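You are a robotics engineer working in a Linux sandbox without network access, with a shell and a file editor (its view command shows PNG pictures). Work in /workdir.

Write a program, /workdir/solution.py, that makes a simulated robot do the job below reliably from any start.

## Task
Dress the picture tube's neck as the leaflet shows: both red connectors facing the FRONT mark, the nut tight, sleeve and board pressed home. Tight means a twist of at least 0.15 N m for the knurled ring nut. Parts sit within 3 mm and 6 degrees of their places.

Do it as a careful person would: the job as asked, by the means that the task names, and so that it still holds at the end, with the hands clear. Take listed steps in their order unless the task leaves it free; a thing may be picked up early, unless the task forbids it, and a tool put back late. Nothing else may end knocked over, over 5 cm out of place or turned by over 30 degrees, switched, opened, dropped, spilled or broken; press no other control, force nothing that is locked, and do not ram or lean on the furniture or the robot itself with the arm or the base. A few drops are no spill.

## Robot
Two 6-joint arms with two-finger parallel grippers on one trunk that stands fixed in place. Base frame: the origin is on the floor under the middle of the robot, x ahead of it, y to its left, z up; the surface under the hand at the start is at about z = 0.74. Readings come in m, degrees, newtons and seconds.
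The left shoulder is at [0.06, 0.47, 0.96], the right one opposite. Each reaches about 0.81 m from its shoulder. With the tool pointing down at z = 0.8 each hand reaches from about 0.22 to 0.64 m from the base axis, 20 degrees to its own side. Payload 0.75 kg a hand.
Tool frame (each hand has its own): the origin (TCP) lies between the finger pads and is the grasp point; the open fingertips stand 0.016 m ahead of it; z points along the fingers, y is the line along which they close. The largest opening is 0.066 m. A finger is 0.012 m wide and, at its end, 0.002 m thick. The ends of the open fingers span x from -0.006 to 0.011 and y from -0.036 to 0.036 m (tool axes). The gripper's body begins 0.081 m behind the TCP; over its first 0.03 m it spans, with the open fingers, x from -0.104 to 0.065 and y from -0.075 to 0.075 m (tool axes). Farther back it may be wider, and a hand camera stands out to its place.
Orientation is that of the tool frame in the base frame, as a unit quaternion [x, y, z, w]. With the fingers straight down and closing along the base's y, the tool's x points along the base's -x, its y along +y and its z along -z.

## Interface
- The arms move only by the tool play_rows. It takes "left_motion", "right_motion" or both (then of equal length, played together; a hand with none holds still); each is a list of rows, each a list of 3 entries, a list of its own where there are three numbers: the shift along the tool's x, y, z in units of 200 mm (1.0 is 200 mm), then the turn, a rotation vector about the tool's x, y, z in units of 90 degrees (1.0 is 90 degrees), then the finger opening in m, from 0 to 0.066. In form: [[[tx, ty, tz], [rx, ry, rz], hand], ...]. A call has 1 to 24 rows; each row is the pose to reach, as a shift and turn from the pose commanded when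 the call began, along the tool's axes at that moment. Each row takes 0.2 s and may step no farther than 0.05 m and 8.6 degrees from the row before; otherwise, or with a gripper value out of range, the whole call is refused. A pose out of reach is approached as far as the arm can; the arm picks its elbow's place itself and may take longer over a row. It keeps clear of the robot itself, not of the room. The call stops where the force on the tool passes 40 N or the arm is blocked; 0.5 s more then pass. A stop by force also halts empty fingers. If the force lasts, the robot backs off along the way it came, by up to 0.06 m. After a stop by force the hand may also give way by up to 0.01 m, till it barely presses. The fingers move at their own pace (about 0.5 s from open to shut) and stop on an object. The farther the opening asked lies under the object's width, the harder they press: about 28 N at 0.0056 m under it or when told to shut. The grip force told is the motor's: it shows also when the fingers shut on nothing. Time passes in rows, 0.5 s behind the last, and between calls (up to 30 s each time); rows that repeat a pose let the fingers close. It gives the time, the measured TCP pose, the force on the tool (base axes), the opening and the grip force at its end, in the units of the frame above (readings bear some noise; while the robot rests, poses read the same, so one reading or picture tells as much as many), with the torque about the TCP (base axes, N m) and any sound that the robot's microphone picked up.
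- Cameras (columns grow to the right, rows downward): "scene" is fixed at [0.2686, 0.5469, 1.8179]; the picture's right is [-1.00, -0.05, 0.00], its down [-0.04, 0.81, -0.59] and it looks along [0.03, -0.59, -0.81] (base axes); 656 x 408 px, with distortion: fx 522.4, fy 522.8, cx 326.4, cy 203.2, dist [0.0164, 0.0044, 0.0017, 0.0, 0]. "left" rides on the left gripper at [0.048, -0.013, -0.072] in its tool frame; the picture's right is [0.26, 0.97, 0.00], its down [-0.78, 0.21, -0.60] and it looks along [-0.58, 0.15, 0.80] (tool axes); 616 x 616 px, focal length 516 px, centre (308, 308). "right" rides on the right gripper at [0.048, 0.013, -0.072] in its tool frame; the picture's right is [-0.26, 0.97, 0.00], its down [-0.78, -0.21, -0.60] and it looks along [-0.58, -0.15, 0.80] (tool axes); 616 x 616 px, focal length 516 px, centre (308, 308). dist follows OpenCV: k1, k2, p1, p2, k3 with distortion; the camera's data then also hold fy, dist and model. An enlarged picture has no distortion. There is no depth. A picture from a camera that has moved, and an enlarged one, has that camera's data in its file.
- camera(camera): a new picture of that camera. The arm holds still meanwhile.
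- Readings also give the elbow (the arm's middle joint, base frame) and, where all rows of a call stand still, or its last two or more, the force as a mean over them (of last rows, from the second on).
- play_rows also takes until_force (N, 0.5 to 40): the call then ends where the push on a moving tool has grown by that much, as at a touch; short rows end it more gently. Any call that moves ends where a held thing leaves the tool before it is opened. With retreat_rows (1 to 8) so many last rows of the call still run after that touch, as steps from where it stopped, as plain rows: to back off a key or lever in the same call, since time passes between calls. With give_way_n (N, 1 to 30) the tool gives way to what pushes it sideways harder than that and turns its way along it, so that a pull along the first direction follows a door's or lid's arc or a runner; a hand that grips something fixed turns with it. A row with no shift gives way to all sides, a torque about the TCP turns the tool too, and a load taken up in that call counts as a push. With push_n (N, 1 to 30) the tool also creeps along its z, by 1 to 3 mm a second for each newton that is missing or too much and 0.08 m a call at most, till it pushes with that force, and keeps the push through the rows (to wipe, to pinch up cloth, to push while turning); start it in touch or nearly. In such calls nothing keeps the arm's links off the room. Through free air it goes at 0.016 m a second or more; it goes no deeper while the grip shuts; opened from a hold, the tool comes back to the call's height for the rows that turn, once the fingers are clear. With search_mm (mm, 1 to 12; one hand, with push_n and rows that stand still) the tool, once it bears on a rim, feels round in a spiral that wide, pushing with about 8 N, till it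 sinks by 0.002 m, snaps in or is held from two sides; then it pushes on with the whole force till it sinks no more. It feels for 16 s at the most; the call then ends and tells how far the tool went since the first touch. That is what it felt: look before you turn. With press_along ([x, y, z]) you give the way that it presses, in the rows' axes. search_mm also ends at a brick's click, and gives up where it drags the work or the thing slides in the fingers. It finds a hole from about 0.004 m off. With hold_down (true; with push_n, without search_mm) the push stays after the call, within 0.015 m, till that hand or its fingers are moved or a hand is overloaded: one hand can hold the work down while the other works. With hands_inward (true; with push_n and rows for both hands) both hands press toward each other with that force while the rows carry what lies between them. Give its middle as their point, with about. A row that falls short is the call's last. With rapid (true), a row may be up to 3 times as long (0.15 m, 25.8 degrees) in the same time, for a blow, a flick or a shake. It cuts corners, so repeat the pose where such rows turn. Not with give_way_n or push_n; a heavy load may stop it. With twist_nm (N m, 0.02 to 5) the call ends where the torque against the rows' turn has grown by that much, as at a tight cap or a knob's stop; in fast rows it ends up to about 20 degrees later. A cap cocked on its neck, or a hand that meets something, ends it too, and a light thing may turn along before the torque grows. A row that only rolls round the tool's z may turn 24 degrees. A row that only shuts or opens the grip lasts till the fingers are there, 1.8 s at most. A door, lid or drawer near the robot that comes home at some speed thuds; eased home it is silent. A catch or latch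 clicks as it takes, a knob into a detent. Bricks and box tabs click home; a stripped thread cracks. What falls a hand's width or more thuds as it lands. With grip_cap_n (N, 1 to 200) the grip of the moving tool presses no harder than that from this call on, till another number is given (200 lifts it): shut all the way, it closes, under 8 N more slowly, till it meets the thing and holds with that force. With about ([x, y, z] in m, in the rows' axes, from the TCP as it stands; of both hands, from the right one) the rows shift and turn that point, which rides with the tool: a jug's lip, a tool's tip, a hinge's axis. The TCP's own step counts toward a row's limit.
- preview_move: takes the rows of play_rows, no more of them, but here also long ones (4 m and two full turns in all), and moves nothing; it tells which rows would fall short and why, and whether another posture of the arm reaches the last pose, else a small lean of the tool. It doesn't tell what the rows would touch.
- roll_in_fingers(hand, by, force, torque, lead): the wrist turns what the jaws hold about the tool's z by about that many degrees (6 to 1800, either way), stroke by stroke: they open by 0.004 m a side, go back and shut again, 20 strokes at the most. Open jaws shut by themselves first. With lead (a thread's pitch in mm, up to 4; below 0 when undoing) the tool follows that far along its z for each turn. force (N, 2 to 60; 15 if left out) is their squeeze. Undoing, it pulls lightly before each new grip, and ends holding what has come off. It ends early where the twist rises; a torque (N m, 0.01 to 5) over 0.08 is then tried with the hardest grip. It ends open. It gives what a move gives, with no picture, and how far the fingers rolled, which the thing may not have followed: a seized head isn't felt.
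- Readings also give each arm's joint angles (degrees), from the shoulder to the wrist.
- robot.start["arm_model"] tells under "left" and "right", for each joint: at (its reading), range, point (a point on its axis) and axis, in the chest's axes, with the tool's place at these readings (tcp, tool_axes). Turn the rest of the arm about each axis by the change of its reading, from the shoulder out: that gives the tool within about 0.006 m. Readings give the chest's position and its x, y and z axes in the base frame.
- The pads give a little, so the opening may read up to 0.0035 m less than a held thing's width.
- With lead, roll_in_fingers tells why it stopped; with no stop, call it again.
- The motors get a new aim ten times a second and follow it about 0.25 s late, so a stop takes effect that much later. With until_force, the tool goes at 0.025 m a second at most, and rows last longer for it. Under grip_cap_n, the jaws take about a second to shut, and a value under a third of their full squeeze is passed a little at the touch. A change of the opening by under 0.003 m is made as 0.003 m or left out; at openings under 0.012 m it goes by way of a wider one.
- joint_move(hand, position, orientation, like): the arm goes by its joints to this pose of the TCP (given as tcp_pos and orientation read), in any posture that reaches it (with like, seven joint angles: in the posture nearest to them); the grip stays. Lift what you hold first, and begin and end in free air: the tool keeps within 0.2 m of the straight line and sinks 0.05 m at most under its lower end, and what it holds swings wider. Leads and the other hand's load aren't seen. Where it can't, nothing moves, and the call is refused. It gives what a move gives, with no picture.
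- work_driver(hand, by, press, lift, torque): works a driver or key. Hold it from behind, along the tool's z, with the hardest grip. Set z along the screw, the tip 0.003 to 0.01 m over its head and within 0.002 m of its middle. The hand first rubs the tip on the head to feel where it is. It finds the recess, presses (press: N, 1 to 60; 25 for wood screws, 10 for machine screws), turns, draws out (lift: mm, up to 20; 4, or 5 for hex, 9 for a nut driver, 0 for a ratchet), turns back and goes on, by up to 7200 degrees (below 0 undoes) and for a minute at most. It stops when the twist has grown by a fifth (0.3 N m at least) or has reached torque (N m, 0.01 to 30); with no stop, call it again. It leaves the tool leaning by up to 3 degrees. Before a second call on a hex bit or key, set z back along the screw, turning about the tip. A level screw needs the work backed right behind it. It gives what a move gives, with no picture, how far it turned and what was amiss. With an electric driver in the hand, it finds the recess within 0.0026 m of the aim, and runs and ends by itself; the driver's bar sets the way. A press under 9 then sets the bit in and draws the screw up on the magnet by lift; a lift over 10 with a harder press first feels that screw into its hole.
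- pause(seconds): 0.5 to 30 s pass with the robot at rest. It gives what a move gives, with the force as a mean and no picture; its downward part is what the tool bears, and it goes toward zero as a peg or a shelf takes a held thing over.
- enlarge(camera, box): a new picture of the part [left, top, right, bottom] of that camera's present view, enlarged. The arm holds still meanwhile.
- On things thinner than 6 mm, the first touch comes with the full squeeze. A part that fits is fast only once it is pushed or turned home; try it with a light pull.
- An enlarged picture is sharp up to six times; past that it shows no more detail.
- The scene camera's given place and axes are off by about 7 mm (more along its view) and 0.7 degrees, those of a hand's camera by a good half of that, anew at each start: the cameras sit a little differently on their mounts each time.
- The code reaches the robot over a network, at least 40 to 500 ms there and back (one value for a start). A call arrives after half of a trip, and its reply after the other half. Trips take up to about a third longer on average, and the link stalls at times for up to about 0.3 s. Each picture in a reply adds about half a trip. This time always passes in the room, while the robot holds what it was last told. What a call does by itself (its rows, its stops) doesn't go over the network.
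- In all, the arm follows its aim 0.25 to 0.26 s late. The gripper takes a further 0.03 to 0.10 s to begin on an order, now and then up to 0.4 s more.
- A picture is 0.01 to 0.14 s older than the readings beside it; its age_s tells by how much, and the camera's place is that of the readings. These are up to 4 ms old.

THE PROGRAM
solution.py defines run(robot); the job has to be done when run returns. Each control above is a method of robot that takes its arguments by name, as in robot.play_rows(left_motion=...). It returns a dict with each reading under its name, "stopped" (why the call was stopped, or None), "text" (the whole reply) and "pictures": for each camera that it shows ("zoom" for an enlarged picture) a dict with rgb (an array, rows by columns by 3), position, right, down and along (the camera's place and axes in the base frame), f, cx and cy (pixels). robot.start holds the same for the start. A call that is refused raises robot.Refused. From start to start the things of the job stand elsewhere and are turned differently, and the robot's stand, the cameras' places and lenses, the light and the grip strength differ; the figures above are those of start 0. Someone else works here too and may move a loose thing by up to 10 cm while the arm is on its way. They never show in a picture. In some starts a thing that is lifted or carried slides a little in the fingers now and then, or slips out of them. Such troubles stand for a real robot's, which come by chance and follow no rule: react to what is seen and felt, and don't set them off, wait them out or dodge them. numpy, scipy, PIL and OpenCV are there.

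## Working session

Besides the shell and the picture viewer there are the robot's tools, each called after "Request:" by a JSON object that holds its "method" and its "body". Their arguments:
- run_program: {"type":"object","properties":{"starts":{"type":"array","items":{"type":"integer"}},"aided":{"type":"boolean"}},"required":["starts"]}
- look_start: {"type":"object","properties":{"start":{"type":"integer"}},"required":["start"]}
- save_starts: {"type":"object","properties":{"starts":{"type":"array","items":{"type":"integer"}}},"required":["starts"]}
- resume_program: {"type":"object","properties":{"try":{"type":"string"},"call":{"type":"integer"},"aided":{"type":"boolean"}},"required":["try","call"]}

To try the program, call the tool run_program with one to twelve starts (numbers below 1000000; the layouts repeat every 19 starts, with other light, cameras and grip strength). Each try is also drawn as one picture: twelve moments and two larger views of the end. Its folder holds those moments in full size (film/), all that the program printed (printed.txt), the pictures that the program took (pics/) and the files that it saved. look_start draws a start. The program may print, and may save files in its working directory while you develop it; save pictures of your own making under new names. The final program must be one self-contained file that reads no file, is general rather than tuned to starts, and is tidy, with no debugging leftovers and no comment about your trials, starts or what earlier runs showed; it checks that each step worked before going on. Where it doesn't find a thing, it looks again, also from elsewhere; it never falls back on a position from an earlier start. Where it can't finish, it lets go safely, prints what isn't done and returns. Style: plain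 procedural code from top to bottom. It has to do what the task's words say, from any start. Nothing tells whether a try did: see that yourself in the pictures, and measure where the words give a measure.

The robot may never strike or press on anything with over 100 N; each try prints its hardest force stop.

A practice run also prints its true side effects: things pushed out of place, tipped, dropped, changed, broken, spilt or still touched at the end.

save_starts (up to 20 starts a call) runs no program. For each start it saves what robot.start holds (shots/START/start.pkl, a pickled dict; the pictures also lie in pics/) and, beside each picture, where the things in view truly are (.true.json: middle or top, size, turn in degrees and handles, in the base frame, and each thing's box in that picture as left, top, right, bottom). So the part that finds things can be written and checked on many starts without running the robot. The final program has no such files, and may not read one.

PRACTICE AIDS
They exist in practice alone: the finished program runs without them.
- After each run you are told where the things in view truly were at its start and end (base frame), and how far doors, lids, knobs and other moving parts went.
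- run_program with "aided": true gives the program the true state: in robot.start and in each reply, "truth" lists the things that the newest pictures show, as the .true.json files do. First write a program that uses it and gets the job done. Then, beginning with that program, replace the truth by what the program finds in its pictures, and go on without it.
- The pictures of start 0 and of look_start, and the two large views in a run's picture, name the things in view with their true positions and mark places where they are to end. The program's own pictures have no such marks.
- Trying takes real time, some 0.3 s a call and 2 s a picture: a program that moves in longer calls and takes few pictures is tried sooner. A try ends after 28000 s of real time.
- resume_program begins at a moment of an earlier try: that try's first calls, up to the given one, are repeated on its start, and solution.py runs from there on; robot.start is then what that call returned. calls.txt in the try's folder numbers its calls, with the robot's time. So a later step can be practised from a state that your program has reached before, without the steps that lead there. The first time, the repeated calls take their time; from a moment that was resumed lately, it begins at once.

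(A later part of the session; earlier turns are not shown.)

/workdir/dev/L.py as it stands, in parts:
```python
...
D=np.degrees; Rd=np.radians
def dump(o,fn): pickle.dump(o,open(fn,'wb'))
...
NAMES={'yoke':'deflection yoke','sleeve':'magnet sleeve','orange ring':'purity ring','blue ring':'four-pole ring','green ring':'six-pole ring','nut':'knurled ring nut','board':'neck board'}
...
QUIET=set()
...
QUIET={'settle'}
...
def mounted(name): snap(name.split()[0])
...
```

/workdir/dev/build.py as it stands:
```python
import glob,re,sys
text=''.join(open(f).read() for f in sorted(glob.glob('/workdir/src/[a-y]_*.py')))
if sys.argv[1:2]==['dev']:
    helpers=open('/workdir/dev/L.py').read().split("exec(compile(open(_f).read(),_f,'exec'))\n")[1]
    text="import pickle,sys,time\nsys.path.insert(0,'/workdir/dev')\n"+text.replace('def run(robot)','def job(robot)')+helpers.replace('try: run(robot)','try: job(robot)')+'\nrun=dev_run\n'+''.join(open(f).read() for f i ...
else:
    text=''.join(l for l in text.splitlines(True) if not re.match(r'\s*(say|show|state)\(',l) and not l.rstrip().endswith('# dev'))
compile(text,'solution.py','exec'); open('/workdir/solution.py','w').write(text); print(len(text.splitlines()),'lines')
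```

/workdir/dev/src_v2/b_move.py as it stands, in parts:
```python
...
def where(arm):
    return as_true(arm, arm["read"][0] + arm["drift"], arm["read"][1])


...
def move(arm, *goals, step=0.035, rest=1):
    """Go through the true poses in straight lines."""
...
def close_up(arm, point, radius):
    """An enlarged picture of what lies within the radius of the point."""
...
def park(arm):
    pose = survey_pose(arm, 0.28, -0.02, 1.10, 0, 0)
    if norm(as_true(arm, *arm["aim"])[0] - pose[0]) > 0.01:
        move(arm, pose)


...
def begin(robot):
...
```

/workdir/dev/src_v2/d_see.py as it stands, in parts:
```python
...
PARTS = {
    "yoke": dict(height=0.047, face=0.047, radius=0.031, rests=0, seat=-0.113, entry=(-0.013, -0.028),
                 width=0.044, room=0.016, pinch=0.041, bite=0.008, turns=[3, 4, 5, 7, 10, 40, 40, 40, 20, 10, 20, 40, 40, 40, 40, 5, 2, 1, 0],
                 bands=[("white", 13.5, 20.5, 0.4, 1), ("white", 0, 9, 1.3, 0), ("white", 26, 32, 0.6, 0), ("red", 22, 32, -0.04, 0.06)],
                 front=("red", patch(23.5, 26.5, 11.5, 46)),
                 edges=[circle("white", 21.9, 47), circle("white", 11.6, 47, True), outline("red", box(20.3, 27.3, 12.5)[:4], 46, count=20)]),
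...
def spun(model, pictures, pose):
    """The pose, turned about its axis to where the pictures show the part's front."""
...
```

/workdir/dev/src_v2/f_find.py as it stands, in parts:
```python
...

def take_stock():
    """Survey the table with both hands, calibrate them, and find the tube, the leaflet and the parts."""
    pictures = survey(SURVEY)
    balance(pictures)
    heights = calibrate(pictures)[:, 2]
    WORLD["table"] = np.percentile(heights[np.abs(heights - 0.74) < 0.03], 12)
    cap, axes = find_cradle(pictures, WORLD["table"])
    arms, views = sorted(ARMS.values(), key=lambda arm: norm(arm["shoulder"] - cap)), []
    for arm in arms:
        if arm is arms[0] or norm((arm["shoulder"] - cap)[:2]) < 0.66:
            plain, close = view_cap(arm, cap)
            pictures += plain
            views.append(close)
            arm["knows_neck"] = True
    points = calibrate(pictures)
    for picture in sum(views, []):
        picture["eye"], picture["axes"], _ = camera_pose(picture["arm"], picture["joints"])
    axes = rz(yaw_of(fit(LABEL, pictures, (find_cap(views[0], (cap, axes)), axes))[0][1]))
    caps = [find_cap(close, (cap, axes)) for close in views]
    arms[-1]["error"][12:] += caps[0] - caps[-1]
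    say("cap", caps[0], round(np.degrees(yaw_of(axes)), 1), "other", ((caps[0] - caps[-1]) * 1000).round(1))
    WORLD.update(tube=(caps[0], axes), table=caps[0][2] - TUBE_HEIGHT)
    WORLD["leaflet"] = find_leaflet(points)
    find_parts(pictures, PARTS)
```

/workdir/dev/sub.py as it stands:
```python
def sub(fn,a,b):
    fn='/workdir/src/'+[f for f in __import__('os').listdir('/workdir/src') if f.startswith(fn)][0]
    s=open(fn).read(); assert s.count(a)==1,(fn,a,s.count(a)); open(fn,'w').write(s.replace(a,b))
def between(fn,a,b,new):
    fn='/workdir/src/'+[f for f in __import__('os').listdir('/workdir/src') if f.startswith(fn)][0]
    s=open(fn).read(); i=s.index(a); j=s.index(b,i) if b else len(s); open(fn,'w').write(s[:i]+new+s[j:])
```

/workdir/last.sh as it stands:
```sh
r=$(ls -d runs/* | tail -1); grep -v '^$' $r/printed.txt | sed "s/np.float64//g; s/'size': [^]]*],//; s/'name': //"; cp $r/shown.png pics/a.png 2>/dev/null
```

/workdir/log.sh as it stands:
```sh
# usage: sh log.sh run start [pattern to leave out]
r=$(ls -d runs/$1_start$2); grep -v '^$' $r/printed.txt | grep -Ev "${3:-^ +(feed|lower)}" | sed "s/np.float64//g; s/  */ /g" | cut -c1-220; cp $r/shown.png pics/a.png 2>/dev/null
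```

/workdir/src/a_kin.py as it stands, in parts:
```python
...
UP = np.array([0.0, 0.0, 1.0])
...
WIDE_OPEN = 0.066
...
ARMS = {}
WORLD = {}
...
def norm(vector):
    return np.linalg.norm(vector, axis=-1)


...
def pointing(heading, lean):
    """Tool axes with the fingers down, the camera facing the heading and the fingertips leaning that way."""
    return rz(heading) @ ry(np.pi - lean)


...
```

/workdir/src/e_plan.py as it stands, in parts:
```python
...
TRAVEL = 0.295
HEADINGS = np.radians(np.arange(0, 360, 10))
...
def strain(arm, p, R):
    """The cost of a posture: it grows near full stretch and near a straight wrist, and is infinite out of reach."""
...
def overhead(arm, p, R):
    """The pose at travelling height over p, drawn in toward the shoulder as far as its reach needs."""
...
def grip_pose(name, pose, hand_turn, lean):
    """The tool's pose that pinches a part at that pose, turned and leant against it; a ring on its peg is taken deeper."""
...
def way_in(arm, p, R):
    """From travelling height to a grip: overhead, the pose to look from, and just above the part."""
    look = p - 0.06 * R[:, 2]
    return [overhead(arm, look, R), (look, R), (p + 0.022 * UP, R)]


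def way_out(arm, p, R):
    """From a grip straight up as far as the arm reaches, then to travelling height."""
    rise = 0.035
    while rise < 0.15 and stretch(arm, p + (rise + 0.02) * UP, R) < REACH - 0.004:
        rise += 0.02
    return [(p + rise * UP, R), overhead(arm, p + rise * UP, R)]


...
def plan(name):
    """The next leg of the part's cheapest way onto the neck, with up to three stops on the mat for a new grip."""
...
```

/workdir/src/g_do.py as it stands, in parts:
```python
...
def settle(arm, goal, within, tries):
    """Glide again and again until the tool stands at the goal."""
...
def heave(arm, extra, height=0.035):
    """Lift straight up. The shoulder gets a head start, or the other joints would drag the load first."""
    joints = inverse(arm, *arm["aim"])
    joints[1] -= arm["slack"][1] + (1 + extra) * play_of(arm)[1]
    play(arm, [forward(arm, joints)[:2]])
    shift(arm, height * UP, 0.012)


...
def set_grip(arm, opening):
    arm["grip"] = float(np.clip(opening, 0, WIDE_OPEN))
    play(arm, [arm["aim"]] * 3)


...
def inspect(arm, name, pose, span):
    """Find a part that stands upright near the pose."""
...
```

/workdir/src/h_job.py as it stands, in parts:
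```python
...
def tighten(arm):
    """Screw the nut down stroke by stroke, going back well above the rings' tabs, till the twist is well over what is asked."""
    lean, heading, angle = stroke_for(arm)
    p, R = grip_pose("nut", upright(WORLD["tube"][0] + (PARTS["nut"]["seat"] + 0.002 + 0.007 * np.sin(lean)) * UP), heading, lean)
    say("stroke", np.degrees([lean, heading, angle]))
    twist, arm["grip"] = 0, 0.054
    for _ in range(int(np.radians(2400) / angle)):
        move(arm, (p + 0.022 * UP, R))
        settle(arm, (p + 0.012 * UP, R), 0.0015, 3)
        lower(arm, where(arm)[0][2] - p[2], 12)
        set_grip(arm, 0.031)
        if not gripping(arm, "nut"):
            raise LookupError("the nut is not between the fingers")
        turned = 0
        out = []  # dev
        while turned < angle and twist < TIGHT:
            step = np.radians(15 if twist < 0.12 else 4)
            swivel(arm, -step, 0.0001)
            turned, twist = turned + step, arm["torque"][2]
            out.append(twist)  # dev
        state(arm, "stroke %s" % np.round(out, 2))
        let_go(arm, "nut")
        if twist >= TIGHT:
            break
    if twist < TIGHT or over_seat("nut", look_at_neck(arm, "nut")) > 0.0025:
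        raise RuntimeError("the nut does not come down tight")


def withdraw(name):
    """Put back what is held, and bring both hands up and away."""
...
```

Request:
{"method": "resume_program", "body": {"try": "034_start23", "call": 415, "aided": true}}

```text
start 23: the program ran to its end; ended at 1158 s after 461 calls; force stops 0; side effects: none; picture: runs/036_start23/film.png
truly, at the start (base frame, m): deflection yoke middle [0.581, 0.093, 0.763], turned 124.0 degrees; purity ring middle [0.503, -0.33, 0.76], turned -95.0 degrees; four-pole ring middle [0.549, -0.205, 0.76], turned -130.0 degrees; six-pole ring middle [0.526, -0.268, 0.76], turned -105.0 degrees; magnet sleeve middle [0.482, 0.218, 0.756], turned -32.0 degrees; knurled ring nut middle [0.3, -0.16, 0.745], turned -156.0 degrees; neck board middle [0.291, 0.196, 0.754], turned -118.0 degrees
truly, at the end (base frame, m): deflection yoke middle [0.458, -0.011, 0.856], turned -89.0 degrees; purity ring middle [0.455, -0.011, 0.891], turned -90.0 degrees; four-pole ring middle [0.455, -0.01, 0.895], turned -89.0 degrees; six-pole ring middle [0.455, -0.01, 0.899], turned -90.0 degrees; magnet sleeve middle [0.458, -0.01, 0.896], turned -13.0 degrees; knurled ring nut middle [0.458, -0.01, 0.907], turned -39.0 degrees; neck board middle [0.291, 0.196, 0.754], turned -118.0 degrees; leaflet middle [0.774, 0.06, 0.873], turned -79.0 degrees; peg board middle [0.53, -0.269, 0.752], turned -110.0 degrees
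```

```bash
cd /workdir && grep -E '>>|stroke' runs/036_start23/printed.txt | sed 's/  */ /g; s/np.float64//g' | grep -E 'set_grip tighten|stroke|settle' | cut -c1-130 | head -70; grep '>>' runs/036_start23/printed.txt | awk '{for(i=1;i<=NF;i++) if($i=="low") print $(i+1)}' | sort -n | head -3
```

```text
stroke [ 35. 100. 100.]
 >> glide settle low -23.7 head 100 F [-6. -5. -0.] T 0.09 [('six', -90.0, 0.899), ('knu', -29.0, 0.911)]
 >> set_grip tighten low -37.2 head 101 F [-5. -4. 2.] T 0.04 [('six', -90.0, 0.899), ('knu', -33.0, 0.911)]
 stroke [0.09 0.1 0.05 0.04 0.08 0.11 0.11] [ -4. -0. -21.] lag [-1. -0.5 -0.7] 0.5 F [-1. -4. -3.] o 38.9
 >> glide settle low -22.3 head 100 F [-2. -2. 1.] T 0.09 [('six', -90.0, 0.899), ('knu', -137.0, 0.911)]
 >> set_grip tighten low -38.7 head 100 F [-5. -6. 2.] T -0.06 [('six', -90.0, 0.899), ('knu', -138.0, 0.911)]
 stroke [0.09 0.09 0.02 0.05 0.11 0.08 0.11] [ -5.5 0.5 -22.6] lag [-0.6 -2. 0.9] 0.1 F [-2. -8. -0.] o 39.9
 >> glide settle low -19.8 head 100 F [1. 0. 2.] T 0.07 [('six', -90.0, 0.899), ('knu', 118.0, 0.91)]
 >> glide settle low -24.6 head 100 F [1. 1. 1.] T 0.05 [('six', -90.0, 0.899), ('knu', 118.0, 0.91)]
 >> set_grip tighten low -36.7 head 100 F [-2. -3. 5.] T -0.03 [('six', -90.0, 0.899), ('knu', 118.0, 0.91)]
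 stroke [0.11 0.06 0.03 0.07 0.13 0.13 0.12 0.11 0.13] [ -6.8 0.3 -20.6] lag [-0.4 -0.6 0.2] -0.1 F [-2. -7. -1.] o 38.6
 >> glide settle low -23.2 head 100 F [-2. -2. 0.] T 0.08 [('six', -90.0, 0.899), ('knu', 13.0, 0.91)]
 >> set_grip tighten low -36.5 head 100 F [ 1. -1. 6.] T 0.08 [('six', -90.0, 0.899), ('knu', 10.0, 0.91)]
 stroke [0.1 0.09 0.08 0. 0.07 0.09 0.1 0.1 ] [ -4.4 0.5 -20.1] lag [-1.3 -0.5 0.1] -0.5 F [-6. -9. -1.] o 39.9
 >> glide settle low -23.9 head 100 F [-7. -4. -1.] T 0.08 [('six', -90.0, 0.899), ('knu', -99.0, 0.909)]
 >> set_grip tighten low -39.0 head 101 F [-2. -4. 5.] T 0.11 [('six', -90.0, 0.899), ('knu', -102.0, 0.909)]
 stroke [0.11 0.08 0.01 0.04 0.06 0.1 0.11] [ -5. 0.4 -22.7] lag [-1.6 -0.8 -0.4] -0.1 F [-5. -8. -2.] o 39.3
 >> glide settle low -25.4 head 100 F [-6. -5. -0.] T -0.07 [('six', -90.0, 0.899), ('knu', 155.0, 0.909)]
 >> set_grip tighten low -36.5 head 100 F [-1. -3. 5.] T 0.08 [('six', -90.0, 0.899), ('knu', 153.0, 0.909)]
 stroke [0.13 0.07 0.05 0.04 0.08 0.09 0.09 0.11] [ -4.9 0.7 -20.3] lag [-0.8 -0. 0.8] -0.4 F [-4. -7. -2.] o 39.6
 >> glide settle low -20.8 head 100 F [1. 1. 2.] T 0.08 [('six', -90.0, 0.899), ('knu', 43.0, 0.908)]
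 >> glide settle low -24.8 head 100 F [-1. -1. 1.] T -0.09 [('six', -90.0, 0.899), ('knu', 43.0, 0.908)]
 >> set_grip tighten low -37.7 head 100 F [1. 0. 5.] T 0.13 [('six', -90.0, 0.899), ('knu', 43.0, 0.908)]
 stroke [0.1 0.08 0.02 0.04 0.06 0.12 0.1 0.17] [ -7. 0.9 -21.4] lag [-0. -0.4 1.4] 0.4 F [-3. -5. -2.] o 39.9
 >> glide settle low -24.3 head 100 F [-6. -3. 0.] T -0.03 [('six', -90.0, 0.899), ('knu', -65.0, 0.908)]
 >> set_grip tighten low -38.3 head 100 F [ 1. -1. 7.] T 0.10 [('six', -90.0, 0.899), ('knu', -67.0, 0.908)]
 stroke [0.15 0.11 0.1 0.07 0.03 0.07 0.11 0.12 0.12] [ -5.3 -0. -22. ] lag [-1. -1. -0.3] -0.2 F [-3. -8. -2.] o 38.9
 >> glide settle low -20.8 head 100 F [-0. -1. 2.] T 0.05 [('six', -90.0, 0.899), ('knu', -169.0, 0.907)]
 >> glide settle low -26.0 head 100 F [-3. -2. 1.] T 0.00 [('six', -90.0, 0.899), ('knu', -169.0, 0.907)]
 >> set_grip tighten low -36.3 head 100 F [-0. -1. 6.] T 0.09 [('six', -90.0, 0.899), ('knu', -170.0, 0.907)]
 stroke [0.12 0.11 0.09 0.05 0.02 0.07 0.07 0.04 0.12] [ -7.5 1.5 -20. ] lag [-0.3 -0.8 1.7] -0.1 F [-3. -8. -1.] o 39.6
 >> glide settle low -23.3 head 100 F [-2. -3. 1.] T 0.08 [('six', -90.0, 0.899), ('knu', 77.0, 0.907)]
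 >> set_grip tighten low -36.6 head 100 F [-6. -7. 3.] T -0.06 [('six', -90.0, 0.899), ('knu', 73.0, 0.907)]
 stroke [0.1 0.1 0.08 0.05 0.08 0.14 0.1 0.18 0.29] [ -3.5 0.1 -20.5] lag [-1.6 -0.2 1.7] -0.2 F [ -5. -10. -0.] o 39.9
 >> glide settle low -23.9 head 100 F [-4. -3. 0.] T -0.04 [('six', -90.0, 0.899), ('knu', -28.0, 0.907)]
 >> set_grip tighten low -37.2 head 100 F [-0. -0. 4.] T 0.10 [('six', -90.0, 0.899), ('knu', -28.0, 0.907)]
 stroke [0.28 0.33 0.42] [ -0.4 -6.2 -20.8] lag [ -0.4 0.1 -11.3] 1.0 F [ 7. 6. -0.] o 39.3
-39.4
-39.3
-39.2
```

```bash
cd /workdir && python3 - <<'EOF'
import sys; sys.path.insert(0,'dev')
from sub import *
sub('h','0.002 + 0.007 * np.sin(lean)','0.002 + 0.009 * np.sin(lean)')
sub('f','def take_stock():','''def close_views(point, radius):
    """Enlarged pictures of a place from well different sides, taken at travelling height."""
    arm, poses, pictures = min(ARMS.values(), key=lambda arm: norm(arm["shoulder"] - point)), [], []
    for heading, lean in itertools.product(HEADINGS, np.radians([-30, -15, 0, 15])):
        R = pointing(heading, lean)
        p, gaze = point - R @ arm["eye"], R @ arm["gaze"][:, 2]
        p = p + gaze * (WORLD["table"] + TRAVEL - p[2]) / gaze[2]
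        if strain(arm, p, R) < 15 and p[0] > 0.15 and -0.15 < arm["side"] * (p - arm["shoulder"])[1] < 0.5:
            poses.append((p, R, gaze))
    arm["grip"], gazes = WIDE_OPEN, [UP]
    for _ in range(4 if poses else 0):
        p, R, gaze = max(poses, key=lambda pose: min(norm(pose[2] - other) for other in gazes) - 0.5 * pose[2][2])
        move(arm, (p, R), rest=3)
        pictures.append(close_up(arm, point, radius))
        gazes.append(gaze)
    park(arm)
    return pictures


def take_stock():''')
EOF
cat > dev/exp.py <<'EOF'
QUIET|={'inspect','held','feed'}
def show(*a): pass
def state(*a): pass
def tr(name):
    for cam in ('scene','left','right'):
        for t in WORLD['robot'].camera(camera=cam).get('truth') or []:
            if t['name']==NAMES[name]: return t
def job(robot):
    begin(robot); take_stock(); mounted('stock')
    rng=np.random.default_rng(int(abs(WORLD['tube'][0][0])*1e5)); out=[]
    global way_out
    w0=way_out
    for name in ['orange ring','blue ring','green ring','board','nut','sleeve','yoke']:
      for rep in range(4 if 'ring' not in name else 2):
        try:
            leg=plan(name); arm=leg['arm']; model=PARTS[name]
            for a in ARMS.values():
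                if a is not arm: park(a)
            g=lambda: grip_pose(name, WORLD["loose"][name], leg["turn"], leg["lean"])
            arm['grip']=WIDE_OPEN
            move(arm, overhead(arm, *where(arm)), *way_in(arm, *g())[:2], rest=3)
            WORLD["loose"][name] = inspect(arm, name, WORLD["loose"][name], 0.018)
            arm["grip"] = model["width"] + model["room"]
            settle(arm, way_in(arm, *g())[2], 0.0015, 2); settle(arm,g(),0.001,3); set_grip(arm,model['width']-0.01)
            way=way_out(arm,*where(arm)); p0=where(arm)[0]; heave(arm,0.7,0.03)
            h=rng.choice([0.03,0.06,0.1,0.15,0.25],p=[0.15,0.25,0.25,0.2,0.15])
            path=[where(arm)]+way; pts=np.concatenate([np.linspace(a[0],b[0],20) for a,b in zip(path,path[1:])])
            q=pts[np.argmin(abs(pts[:,2]-p0[2]-h))]
            if h>0.03: move(arm,(q,way[0][1]))
            set_grip(arm,arm['opening']+0.006); robot.pause(seconds=1); arm['grip']=WIDE_OPEN
            move(arm,overhead(arm,*where(arm))); park(arm)
            t=tr(name)
            print('DROP',name,'lean %.0f h %.2f'%(D(leg['lean']),q[2]-p0[2]),t and (t['centre'],'tilt',t['tilt'],'foot %.0f'%((t['foot_top_z'][0]-0.74)*1000),'moved %.0f'%(norm(np.array(t['centre'][:2])-q[:2])*1000)))
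            if t is None or t['centre'][2]<0.7: del WORLD['loose'][name]; break
            c=np.array(t['centre'])+[0,0,WORLD['table']-0.74]; foot=t['foot_top_z'][0]-0.74
            if t['tilt']>3 or (foot>0.003 and abs(foot-model['rests'])>0.002):
                views=close_views(c+rng.normal(size=3)*0.006,0.055)
                out.append((name,t,[{k:v for k,v in p.items() if k!='arm'} for p in views],WORLD['table']))
                WORLD['loose'][name]=(c-0.01*UP,np.eye(3)); break
            pose=(np.r_[c[:2],WORLD['table']+foot],np.eye(3))
            if 'front' in model: pose=spun(model,close_views(c,0.05)[:2],pose)
            WORLD['loose'][name]=pose
        except (LookupError,RuntimeError) as e:
            print('FAIL',name,e); withdraw(name); break
    dump(out,'drops.pkl')
EOF
python3 dev/build.py dev dev/exp.py
```

```text
1458 lines
```

Request:
{"method": "run_program", "body": {"starts": [1,2,4,6,9,11,13,16], "aided": true}}

```text
start 1: the program ran to its end; ended at 644 s after 341 calls; force stops 0; side effects: none; picture: runs/037_start1/film.png
truly, at the start (base frame, m): deflection yoke middle [0.529, 0.116, 0.763], turned -81.0 degrees; purity ring middle [0.447, -0.392, 0.76], turned -73.0 degrees; four-pole ring middle [0.443, -0.258, 0.76], turned -108.0 degrees; six-pole ring middle [0.445, -0.326, 0.76], turned -83.0 degrees; magnet sleeve middle [0.405, 0.221, 0.756], turned -120.0 degrees; knurled ring nut middle [0.317, -0.191, 0.745], turned 37.0 degrees; neck board middle [0.359, 0.118, 0.754], turned -157.0 degrees
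truly, at the end (base frame, m):

start 2: the program ran to its end; ended at 868 s after 407 calls; force stops 0; side effects: none; picture: runs/037_start2/film.png
truly, at the start (base frame, m): deflection yoke middle [0.529, -0.083, 0.763], turned 114.0 degrees; purity ring middle [0.542, -0.504, 0.76], turned -51.0 degrees; four-pole ring middle [0.487, -0.381, 0.76], turned -86.0 degrees; six-pole ring middle [0.514, -0.443, 0.76], turned -61.0 degrees; magnet sleeve middle [0.441, 0.066, 0.756], turned -76.0 degrees; knurled ring nut middle [0.383, -0.359, 0.745], turned -124.0 degrees; neck board middle [0.355, 0.025, 0.754], turned -116.0 degrees
truly, at the end (base frame, m): deflection yoke middle [0.53, -0.13, 0.763], turned 67.0 degrees; purity ring middle [0.503, -0.485, 0.75], turned -60.0 degrees; four-pole ring middle [0.48, -0.382, 0.761], turned -85.0 degrees; six-pole ring middle [0.508, -0.442, 0.761], turned -65.0 degrees; magnet sleeve middle [0.39, 0.033, 0.758], turned -34.0 degrees; knurled ring nut middle [0.318, -0.399, 0.745], turned -124.0 degrees; neck board middle [0.392, -0.016, 0.754], turned -172.0 degrees; peg board middle [0.517, -0.441, 0.752], turned -66.0 degrees

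start 4: the program ran to its end; ended at 880 s after 434 calls; force stops 0; side effects: none; picture: runs/037_start4/film.png
truly, at the start (base frame, m): deflection yoke middle [0.581, 0.093, 0.763], turned 124.0 degrees; purity ring middle [0.503, -0.33, 0.76], turned -95.0 degrees; four-pole ring middle [0.549, -0.205, 0.76], turned -130.0 degrees; six-pole ring middle [0.526, -0.268, 0.76], turned -105.0 degrees; magnet sleeve middle [0.482, 0.218, 0.756], turned -32.0 degrees; knurled ring nut middle [0.3, -0.16, 0.745], turned -156.0 degrees; neck board middle [0.291, 0.196, 0.754], turned -118.0 degrees
truly, at the end (base frame, m):

start 6: the program ran to its end; ended at 894 s after 396 calls; force stops 0; side effects: none; picture: runs/037_start6/film.png
truly, at the start (base frame, m): deflection yoke middle [0.624, 0.373, 0.763], turned 158.0 degrees; purity ring middle [0.569, -0.315, 0.76], turned -73.0 degrees; four-pole ring middle [0.564, -0.181, 0.76], turned -108.0 degrees; six-pole ring middle [0.566, -0.248, 0.76], turned -83.0 degrees; magnet sleeve middle [0.539, 0.119, 0.756], turned -86.0 degrees; knurled ring nut middle [0.437, -0.211, 0.745], turned -77.0 degrees; neck board middle [0.382, 0.114, 0.754], turned -132.0 degrees
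truly, at the end (base frame, m): deflection yoke middle [0.429, 0.28, 0.763], turned 54.0 degrees; purity ring middle [0.561, -0.315, 0.761], turned -77.0 degrees; four-pole ring middle [0.56, -0.186, 0.761], turned -88.0 degrees; six-pole ring middle [0.505, -0.213, 0.742], turned -62.0 degrees; magnet sleeve middle [0.395, 0.148, 0.763], turned -92.0 degrees; knurled ring nut middle [0.347, -0.163, 0.745], turned -60.0 degrees; neck board middle [0.355, 0.172, 0.754], turned -100.0 degrees

start 9: the program ran to its end; ended at 1035 s after 441 calls; force stops 0; side effects: none; picture: runs/037_start9/film.png
truly, at the start (base frame, m): deflection yoke middle [0.408, -0.02, 0.763], turned -96.0 degrees; purity ring middle [0.419, -0.448, 0.76], turned -77.0 degrees; four-pole ring middle [0.424, -0.314, 0.76], turned -112.0 degrees; six-pole ring middle [0.421, -0.381, 0.76], turned -87.0 degrees; magnet sleeve middle [0.548, 0.138, 0.756], turned 15.0 degrees; knurled ring nut middle [0.269, -0.279, 0.745], turned -39.0 degrees; neck board middle [0.282, 0.008, 0.754], turned -121.0 degrees; peg board middle [0.425, -0.381, 0.752], turned -92.0 degrees
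truly, at the end (base frame, m): deflection yoke middle [0.412, -0.021, 0.763], turned -57.0 degrees; purity ring middle [0.412, -0.445, 0.761], turned -81.0 degrees; four-pole ring middle [0.425, -0.313, 0.76], turned -112.0 degrees; six-pole ring middle [0.412, -0.381, 0.76], turned -88.0 degrees; magnet sleeve middle [0.448, 0.169, 0.758], turned 101.0 degrees; knurled ring nut middle [0.237, -0.29, 0.745], turned -40.0 degrees; neck board middle [0.224, 0.162, 0.754], turned -75.0 degrees; peg board middle [0.426, -0.38, 0.752], turned -93.0 degrees

start 11: the program ran to its end; ended at 618 s after 292 calls; force stops 0; side effects: none; picture: runs/037_start11/film.png
truly, at the start (base frame, m): deflection yoke middle [0.505, 0.081, 0.763], turned 83.0 degrees; purity ring middle [0.551, -0.427, 0.76], turned -69.0 degrees; four-pole ring middle [0.538, -0.294, 0.76], turned -104.0 degrees; six-pole ring middle [0.544, -0.361, 0.76], turned -79.0 degrees; magnet sleeve middle [0.545, 0.246, 0.756], turned -61.0 degrees; knurled ring nut middle [0.523, -0.206, 0.745], turned 29.0 degrees; neck board middle [0.366, 0.073, 0.754], turned -131.0 degrees
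truly, at the end (base frame, m):

start 13: the program ran to its end; ended at 1132 s after 563 calls; force stops 0; side effects: none; picture: runs/037_start13/film.png
truly, at the start (base frame, m): deflection yoke middle [0.415, 0.09, 0.763], turned 56.0 degrees; purity ring middle [0.429, -0.404, 0.76], turned -86.0 degrees; four-pole ring middle [0.454, -0.272, 0.76], turned -121.0 degrees; six-pole ring middle [0.442, -0.338, 0.76], turned -96.0 degrees; magnet sleeve middle [0.256, 0.155, 0.756], turned -112.0 degrees; knurled ring nut middle [0.322, -0.274, 0.745], turned 107.0 degrees; neck board middle [0.252, 0.075, 0.754], turned -93.0 degrees
truly, at the end (base frame, m): deflection yoke middle [0.308, 0.203, 0.763], turned 135.0 degrees; purity ring middle [0.422, -0.405, 0.761], turned -87.0 degrees; four-pole ring middle [0.409, -0.265, 0.747], turned -118.0 degrees; six-pole ring middle [0.394, -0.33, 0.747], turned -90.0 degrees; magnet sleeve middle [0.247, 0.161, 0.756], turned -111.0 degrees; knurled ring nut middle [0.277, -0.281, 0.745], turned 109.0 degrees; neck board middle [0.255, 0.087, 0.754], turned -63.0 degrees; peg board middle [0.446, -0.339, 0.752], turned -101.0 degrees

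start 16: the program ran to its end; ended at 713 s after 344 calls; force stops 0; side effects: wj yoke was dropped, not set down; picture: runs/037_start16/film.png
truly, at the start (base frame, m): deflection yoke middle [0.44, 0.05, 0.763], turned -158.0 degrees; purity ring middle [0.391, -0.406, 0.76], turned -78.0 degrees; four-pole ring middle [0.397, -0.272, 0.76], turned -113.0 degrees; six-pole ring middle [0.394, -0.34, 0.76], turned -88.0 degrees; magnet sleeve middle [0.399, 0.132, 0.756], turned -97.0 degrees; knurled ring nut middle [0.235, -0.318, 0.745], turned -86.0 degrees; neck board middle [0.299, 0.143, 0.754], turned -129.0 degrees; peg board middle [0.397, -0.34, 0.752], turned -93.0 degrees
truly, at the end (base frame, m): deflection yoke middle [0.285, 0.05, 0.766], turned 140.0 degrees; purity ring middle [0.349, -0.41, 0.748], turned -78.0 degrees; four-pole ring middle [0.393, -0.278, 0.761], turned -111.0 degrees; six-pole ring middle [0.314, -0.285, 0.742], turned 16.0 degrees; magnet sleeve middle [0.349, 0.135, 0.758], turned -33.0 degrees; neck board middle [0.287, 0.151, 0.754], turned -127.0 degrees; peg board middle [0.398, -0.339, 0.752], turned -93.0 degrees
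```

```bash
cd /workdir; for s in 1 2 4 6 9 11 13 16; do echo "== $s"; grep -E 'DROP|FAIL|CRASH|Error|left the' runs/037_start$s/printed.txt | sed "s/DROP //; s/'//g" | cut -c1-130; done
```

```text
== 1
orange ring lean 0 h 0.25 ([0.443, -0.391, 0.761], tilt, 24, foot 6, moved 4)
blue ring lean 0 h 0.03 ([0.445, -0.258, 0.76], tilt, 0, foot 18, moved 4)
blue ring lean 0 h 0.25 ([0.399, -0.257, 0.747], tilt, 12, foot -1, moved 45)
green ring lean 0 h 0.06 ([0.396, -0.326, 0.747], tilt, 11, foot 0, moved 49)
board lean 0 h 0.15 ([0.356, 0.12, 0.754], tilt, 0, foot 0, moved 3)
board lean 0 h 0.10 ([0.262, 0.221, 0.754], tilt, 180, foot 0, moved 136)
nut lean 0 h 0.10 ([0.311, -0.196, 0.745], tilt, 0, foot 0, moved 4)
nut lean 0 h 0.25 ([0.312, -0.25, 0.745], tilt, 0, foot 0, moved 51)
nut lean 0 h 0.06 ([0.303, -0.252, 0.745], tilt, 0, foot 0, moved 2)
nut lean 0 h 0.03 ([0.302, -0.254, 0.745], tilt, 0, foot 0, moved 6)
sleeve lean 28 h 0.10 None
yoke lean 35 h 0.10 None
== 2
orange ring lean 0 h 0.03 ([0.542, -0.504, 0.76], tilt, 0, foot 18, moved 6)
orange ring lean 0 h 0.15 ([0.503, -0.485, 0.75], tilt, 0, foot 8, moved 44)
blue ring lean 0 h 0.15 ([0.48, -0.382, 0.761], tilt, 25, foot 8, moved 11)
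green ring lean 0 h 0.06 ([0.508, -0.442, 0.761], tilt, 24, foot 5, moved 11)
board lean -10 h 0.06 ([0.352, 0.078, 0.754], tilt, 0, foot 0, moved 50)
board lean 28 h 0.06 ([0.39, -0.016, 0.754], tilt, 180, foot 0, moved 98)
nut lean 0 h 0.15 ([0.364, -0.369, 0.745], tilt, 0, foot 0, moved 22)
nut lean 0 h 0.25 ([0.329, -0.396, 0.745], tilt, 0, foot 0, moved 46)
nut lean 7 h 0.03 ([0.328, -0.397, 0.745], tilt, 0, foot 0, moved 3)
nut lean 7 h 0.10 ([0.318, -0.399, 0.745], tilt, 0, foot 0, moved 10)
sleeve lean 35 h 0.15 ([0.39, 0.033, 0.758], tilt, 106, foot -12, moved 58)
yoke lean 14 h 0.03 ([0.542, -0.085, 0.763], tilt, 0, foot 0, moved 16)
yoke lean 14 h 0.06 ([0.536, -0.088, 0.763], tilt, 0, foot 0, moved 4)
yoke lean 14 h 0.03 ([0.533, -0.105, 0.763], tilt, 0, foot 0, moved 16)
yoke lean 14 h 0.06 ([0.53, -0.13, 0.763], tilt, 0, foot 0, moved 24)
== 4
orange ring lean 21 h 0.06 ([0.496, -0.33, 0.761], tilt, 25, foot 8, moved 6)
blue ring lean 28 h 0.06 ([0.535, -0.218, 0.76], tilt, 28, foot 5, moved 18)
green ring lean -10 h 0.06 ([0.486, -0.255, 0.748], tilt, 13, foot -1, moved 44)
board lean 0 h 0.06 ([0.288, 0.2, 0.754], tilt, 0, foot 0, moved 3)
board lean 0 h 0.10 ([0.284, 0.204, 0.754], tilt, 0, foot 0, moved 4)
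board lean 0 h 0.03 ([0.282, 0.205, 0.754], tilt, 0, foot 0, moved 1)
board lean 0 h 0.06 ([0.279, 0.208, 0.754], tilt, 0, foot 0, moved 1)
nut lean 21 h 0.03 ([0.301, -0.159, 0.745], tilt, 0, foot 0, moved 7)
nut lean 21 h 0.03 ([0.302, -0.16, 0.745], tilt, 0, foot 0, moved 9)
nut lean 21 h 0.10 ([0.297, -0.168, 0.745], tilt, 0, foot 0, moved 13)
nut lean 21 h 0.10 ([0.293, -0.175, 0.745], tilt, 0, foot 0, moved 12)
sleeve lean 28 h 0.10 ([0.362, 0.224, 0.756], tilt, 0, foot 0, moved 118)
sleeve lean 28 h 0.10 ([0.37, 0.222, 0.756], tilt, 0, foot 0, moved 8)
sleeve lean 28 h 0.06 ([0.378, 0.22, 0.756], tilt, 0, foot 0, moved 9)
sleeve lean 28 h 0.06 ([0.373, 0.22, 0.756], tilt, 0, foot 0, moved 7)
yoke lean 28 h 0.06 ([0.608, 0.099, 0.763], tilt, 0, foot 0, moved 29)
yoke lean 28 h 0.25 None
== 6
orange ring lean 21 h 0.06 ([0.56, -0.314, 0.761], tilt, 24, foot 6, moved 13)
blue ring lean 35 h 0.03 ([0.565, -0.18, 0.76], tilt, 0, foot 18, moved 1)
blue ring lean -10 h 0.06 ([0.569, -0.184, 0.76], tilt, 0, foot 18, moved 21)
green ring lean 21 h 0.15 ([0.505, -0.213, 0.742], tilt, 0, foot 0, moved 77)
FAIL green ring the green ring is not where it was
board lean 0 h 0.25 ([0.375, 0.117, 0.754], tilt, 0, foot 0, moved 12)
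board lean 0 h 0.03 ([0.353, 0.165, 0.754], tilt, 0, foot 0, moved 55)
board lean 0 h 0.03 ([0.357, 0.171, 0.754], tilt, 0, foot 0, moved 8)
board lean 0 h 0.03 ([0.356, 0.172, 0.754], tilt, 0, foot 0, moved 5)
nut lean 21 h 0.10 ([0.391, -0.186, 0.745], tilt, 0, foot 0, moved 51)
nut lean 21 h 0.25 ([0.347, -0.163, 0.745], tilt, 0, foot 0, moved 47)
FAIL nut the nut is not where it was
sleeve lean 28 h 0.10 ([0.395, 0.148, 0.763], tilt, 23, foot -1, moved 150)
yoke lean -10 h 0.24 ([0.429, 0.28, 0.763], tilt, 180, foot 0, moved 182)
== 9
orange ring lean 0 h 0.15 ([0.411, -0.446, 0.761], tilt, 24, foot 6, moved 10)
blue ring lean 0 h 0.03 ([0.424, -0.314, 0.76], tilt, 0, foot 18, moved 5)
blue ring lean 0 h 0.03 ([0.425, -0.313, 0.76], tilt, 0, foot 18, moved 6)
green ring lean 0 h 0.06 ([0.412, -0.381, 0.76], tilt, 25, foot 8, moved 11)
board lean 0 h 0.15 ([0.282, 0.006, 0.754], tilt, 0, foot 0, moved 0)
board lean 0 h 0.03 ([0.305, 0.063, 0.754], tilt, 0, foot 0, moved 67)
board lean 0 h 0.06 ([0.224, 0.162, 0.754], tilt, 180, foot 0, moved 130)
nut lean 7 h 0.10 ([0.246, -0.288, 0.745], tilt, 0, foot 0, moved 22)
nut lean 7 h 0.25 ([0.241, -0.29, 0.745], tilt, 0, foot 0, moved 5)
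nut lean 7 h 0.06 ([0.236, -0.294, 0.745], tilt, 0, foot 0, moved 5)
nut lean 7 h 0.10 ([0.237, -0.29, 0.745], tilt, 0, foot 0, moved 6)
sleeve lean -10 h 0.10 ([0.448, 0.169, 0.758], tilt, 107, foot -14, moved 104)
yoke lean 0 h 0.03 ([0.405, -0.013, 0.763], tilt, 0, foot 0, moved 13)
yoke lean 0 h 0.06 ([0.397, -0.015, 0.763], tilt, 0, foot 0, moved 8)
yoke lean 0 h 0.06 ([0.395, 0.009, 0.763], tilt, 0, foot 0, moved 29)
yoke lean 7 h 0.06 ([0.412, -0.021, 0.763], tilt, 0, foot 0, moved 34)
== 11
orange ring lean 21 h 0.03 ([0.55, -0.428, 0.76], tilt, 0, foot 18, moved 2)
orange ring lean 28 h 0.03 ([0.55, -0.428, 0.763], tilt, 12, foot 16, moved 4)
blue ring lean 28 h 0.10 ([0.492, -0.308, 0.748], tilt, 12, foot -1, moved 46)
green ring lean 14 h 0.06 ([0.54, -0.358, 0.763], tilt, 11, foot 14, moved 6)
board lean 7 h 0.10 ([0.366, 0.076, 0.754], tilt, 0, foot 0, moved 4)
board lean 0 h 0.06 ([0.376, 0.07, 0.754], tilt, 0, foot 0, moved 10)
board lean 7 h 0.10 ([0.333, 0.143, 0.754], tilt, 180, foot 0, moved 83)
FAIL nut the nut is not where it was
sleeve lean 14 h 0.06 None
yoke lean 14 h 0.10 None
== 13
orange ring lean 0 h 0.03 ([0.429, -0.404, 0.76], tilt, 0, foot 18, moved 0)
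orange ring lean 0 h 0.06 ([0.422, -0.405, 0.761], tilt, 25, foot 8, moved 8)
blue ring lean 0 h 0.10 ([0.409, -0.265, 0.747], tilt, 12, foot -1, moved 48)
green ring lean 0 h 0.03 ([0.443, -0.339, 0.76], tilt, 0, foot 18, moved 2)
green ring lean 0 h 0.15 ([0.394, -0.33, 0.747], tilt, 11, foot 0, moved 50)
board lean 0 h 0.25 ([0.252, 0.08, 0.754], tilt, 0, foot 0, moved 4)
board lean 0 h 0.15 ([0.252, 0.081, 0.754], tilt, 0, foot 0, moved 4)
board lean 0 h 0.15 ([0.251, 0.083, 0.754], tilt, 0, foot 0, moved 4)
board lean 0 h 0.25 ([0.255, 0.087, 0.754], tilt, 0, foot 0, moved 3)
nut lean 0 h 0.10 ([0.294, -0.266, 0.745], tilt, 0, foot 0, moved 29)
nut lean 0 h 0.15 ([0.29, -0.268, 0.745], tilt, 0, foot 0, moved 4)
nut lean 0 h 0.06 ([0.284, -0.271, 0.745], tilt, 0, foot 0, moved 7)
nut lean 7 h 0.15 ([0.277, -0.281, 0.745], tilt, 0, foot 0, moved 14)
sleeve lean 28 h 0.15 ([0.256, 0.158, 0.756], tilt, 0, foot 0, moved 5)
sleeve lean 35 h 0.10 ([0.25, 0.16, 0.756], tilt, 0, foot 0, moved 10)
sleeve lean 35 h 0.25 ([0.249, 0.161, 0.756], tilt, 0, foot 0, moved 8)
sleeve lean 35 h 0.25 ([0.247, 0.161, 0.756], tilt, 0, foot 0, moved 8)
yoke lean 35 h 0.10 ([0.384, 0.134, 0.763], tilt, 0, foot 0, moved 57)
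yoke lean 0 h 0.15 ([0.345, 0.175, 0.763], tilt, 0, foot 0, moved 58)
yoke lean 0 h 0.03 ([0.343, 0.177, 0.763], tilt, 0, foot 0, moved 2)
yoke lean 0 h 0.10 ([0.308, 0.203, 0.763], tilt, 0, foot 0, moved 44)
== 16
orange ring lean 0 h 0.15 ([0.349, -0.41, 0.748], tilt, 14, foot -1, moved 49)
blue ring lean 0 h 0.06 ([0.392, -0.278, 0.761], tilt, 29, foot 5, moved 15)
green ring lean 14 h 0.10 ([0.323, -0.287, 0.742], tilt, 0, foot 0, moved 93)
green ring lean 0 h 0.10 ([0.314, -0.285, 0.742], tilt, 0, foot 0, moved 13)
board lean 0 h 0.25 ([0.296, 0.143, 0.754], tilt, 0, foot 0, moved 6)
board lean 0 h 0.06 ([0.288, 0.151, 0.754], tilt, 0, foot 0, moved 3)
FAIL board the board is not where it was
FAIL nut the nut is not where it was
sleeve lean 35 h 0.15 ([0.365, 0.128, 0.758], tilt, 107, foot -13, moved 37)
yoke lean 35 h 0.15 ([0.356, 0.063, 0.763], tilt, 0, foot 0, moved 82)
yoke lean 14 h 0.25 ([0.285, 0.05, 0.766], tilt, 102, foot -18, moved 51)
```

```bash
cd /workdir && python3 - <<'EOF'
import cv2,numpy as np,glob
ims=[]
for s in (1,4,11,16):
    f=sorted(glob.glob('runs/037_start%d/film/*'%s)); print(f[-3:])
    im=cv2.imread('runs/037_start%d/film.png'%s)[600:,:640]; ims.append(im)
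cv2.imwrite('pics/a.png',np.vstack([np.hstack(ims[:2]),np.hstack(ims[2:])]))
EOF
tail -c 600 runs/037_start1/printed.txt | grep -v '^$'; tail -5 runs/037_start1/calls.txt; grep -v '^$' runs/037_start1/printed.txt | tail -8 | cut -c1-200
```

```text
['runs/037_start1/film/09_456s.png', 'runs/037_start1/film/10_587s.png', 'runs/037_start1/film/11_644s.png']
['runs/037_start4/film/09_735s.png', 'runs/037_start4/film/10_827s.png', 'runs/037_start4/film/11_880s.png']
['runs/037_start11/film/09_445s.png', 'runs/037_start11/film/10_567s.png', 'runs/037_start11/film/11_618s.png']
['runs/037_start16/film/09_497s.png', 'runs/037_start16/film/10_668s.png', 'runs/037_start16/film/11_713s.png']
337 640.0 s play_rows
338 643.4 s play_rows
339 643.5 s camera
340 643.6 s camera
341 643.8 s camera
DROP board lean 0 h 0.10 ([0.262, 0.221, 0.754], 'tilt', 180, 'foot 0', 'moved 136')
DROP nut lean 0 h 0.10 ([0.311, -0.196, 0.745], 'tilt', 0, 'foot 0', 'moved 4')
DROP nut lean 0 h 0.25 ([0.312, -0.25, 0.745], 'tilt', 0, 'foot 0', 'moved 51')
DROP nut lean 0 h 0.06 ([0.303, -0.252, 0.745], 'tilt', 0, 'foot 0', 'moved 2')
DROP nut lean 0 h 0.03 ([0.302, -0.254, 0.745], 'tilt', 0, 'foot 0', 'moved 6')
HEARD thud None 607.7
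DROP sleeve lean 28 h 0.10 None
DROP yoke lean 35 h 0.10 None
```

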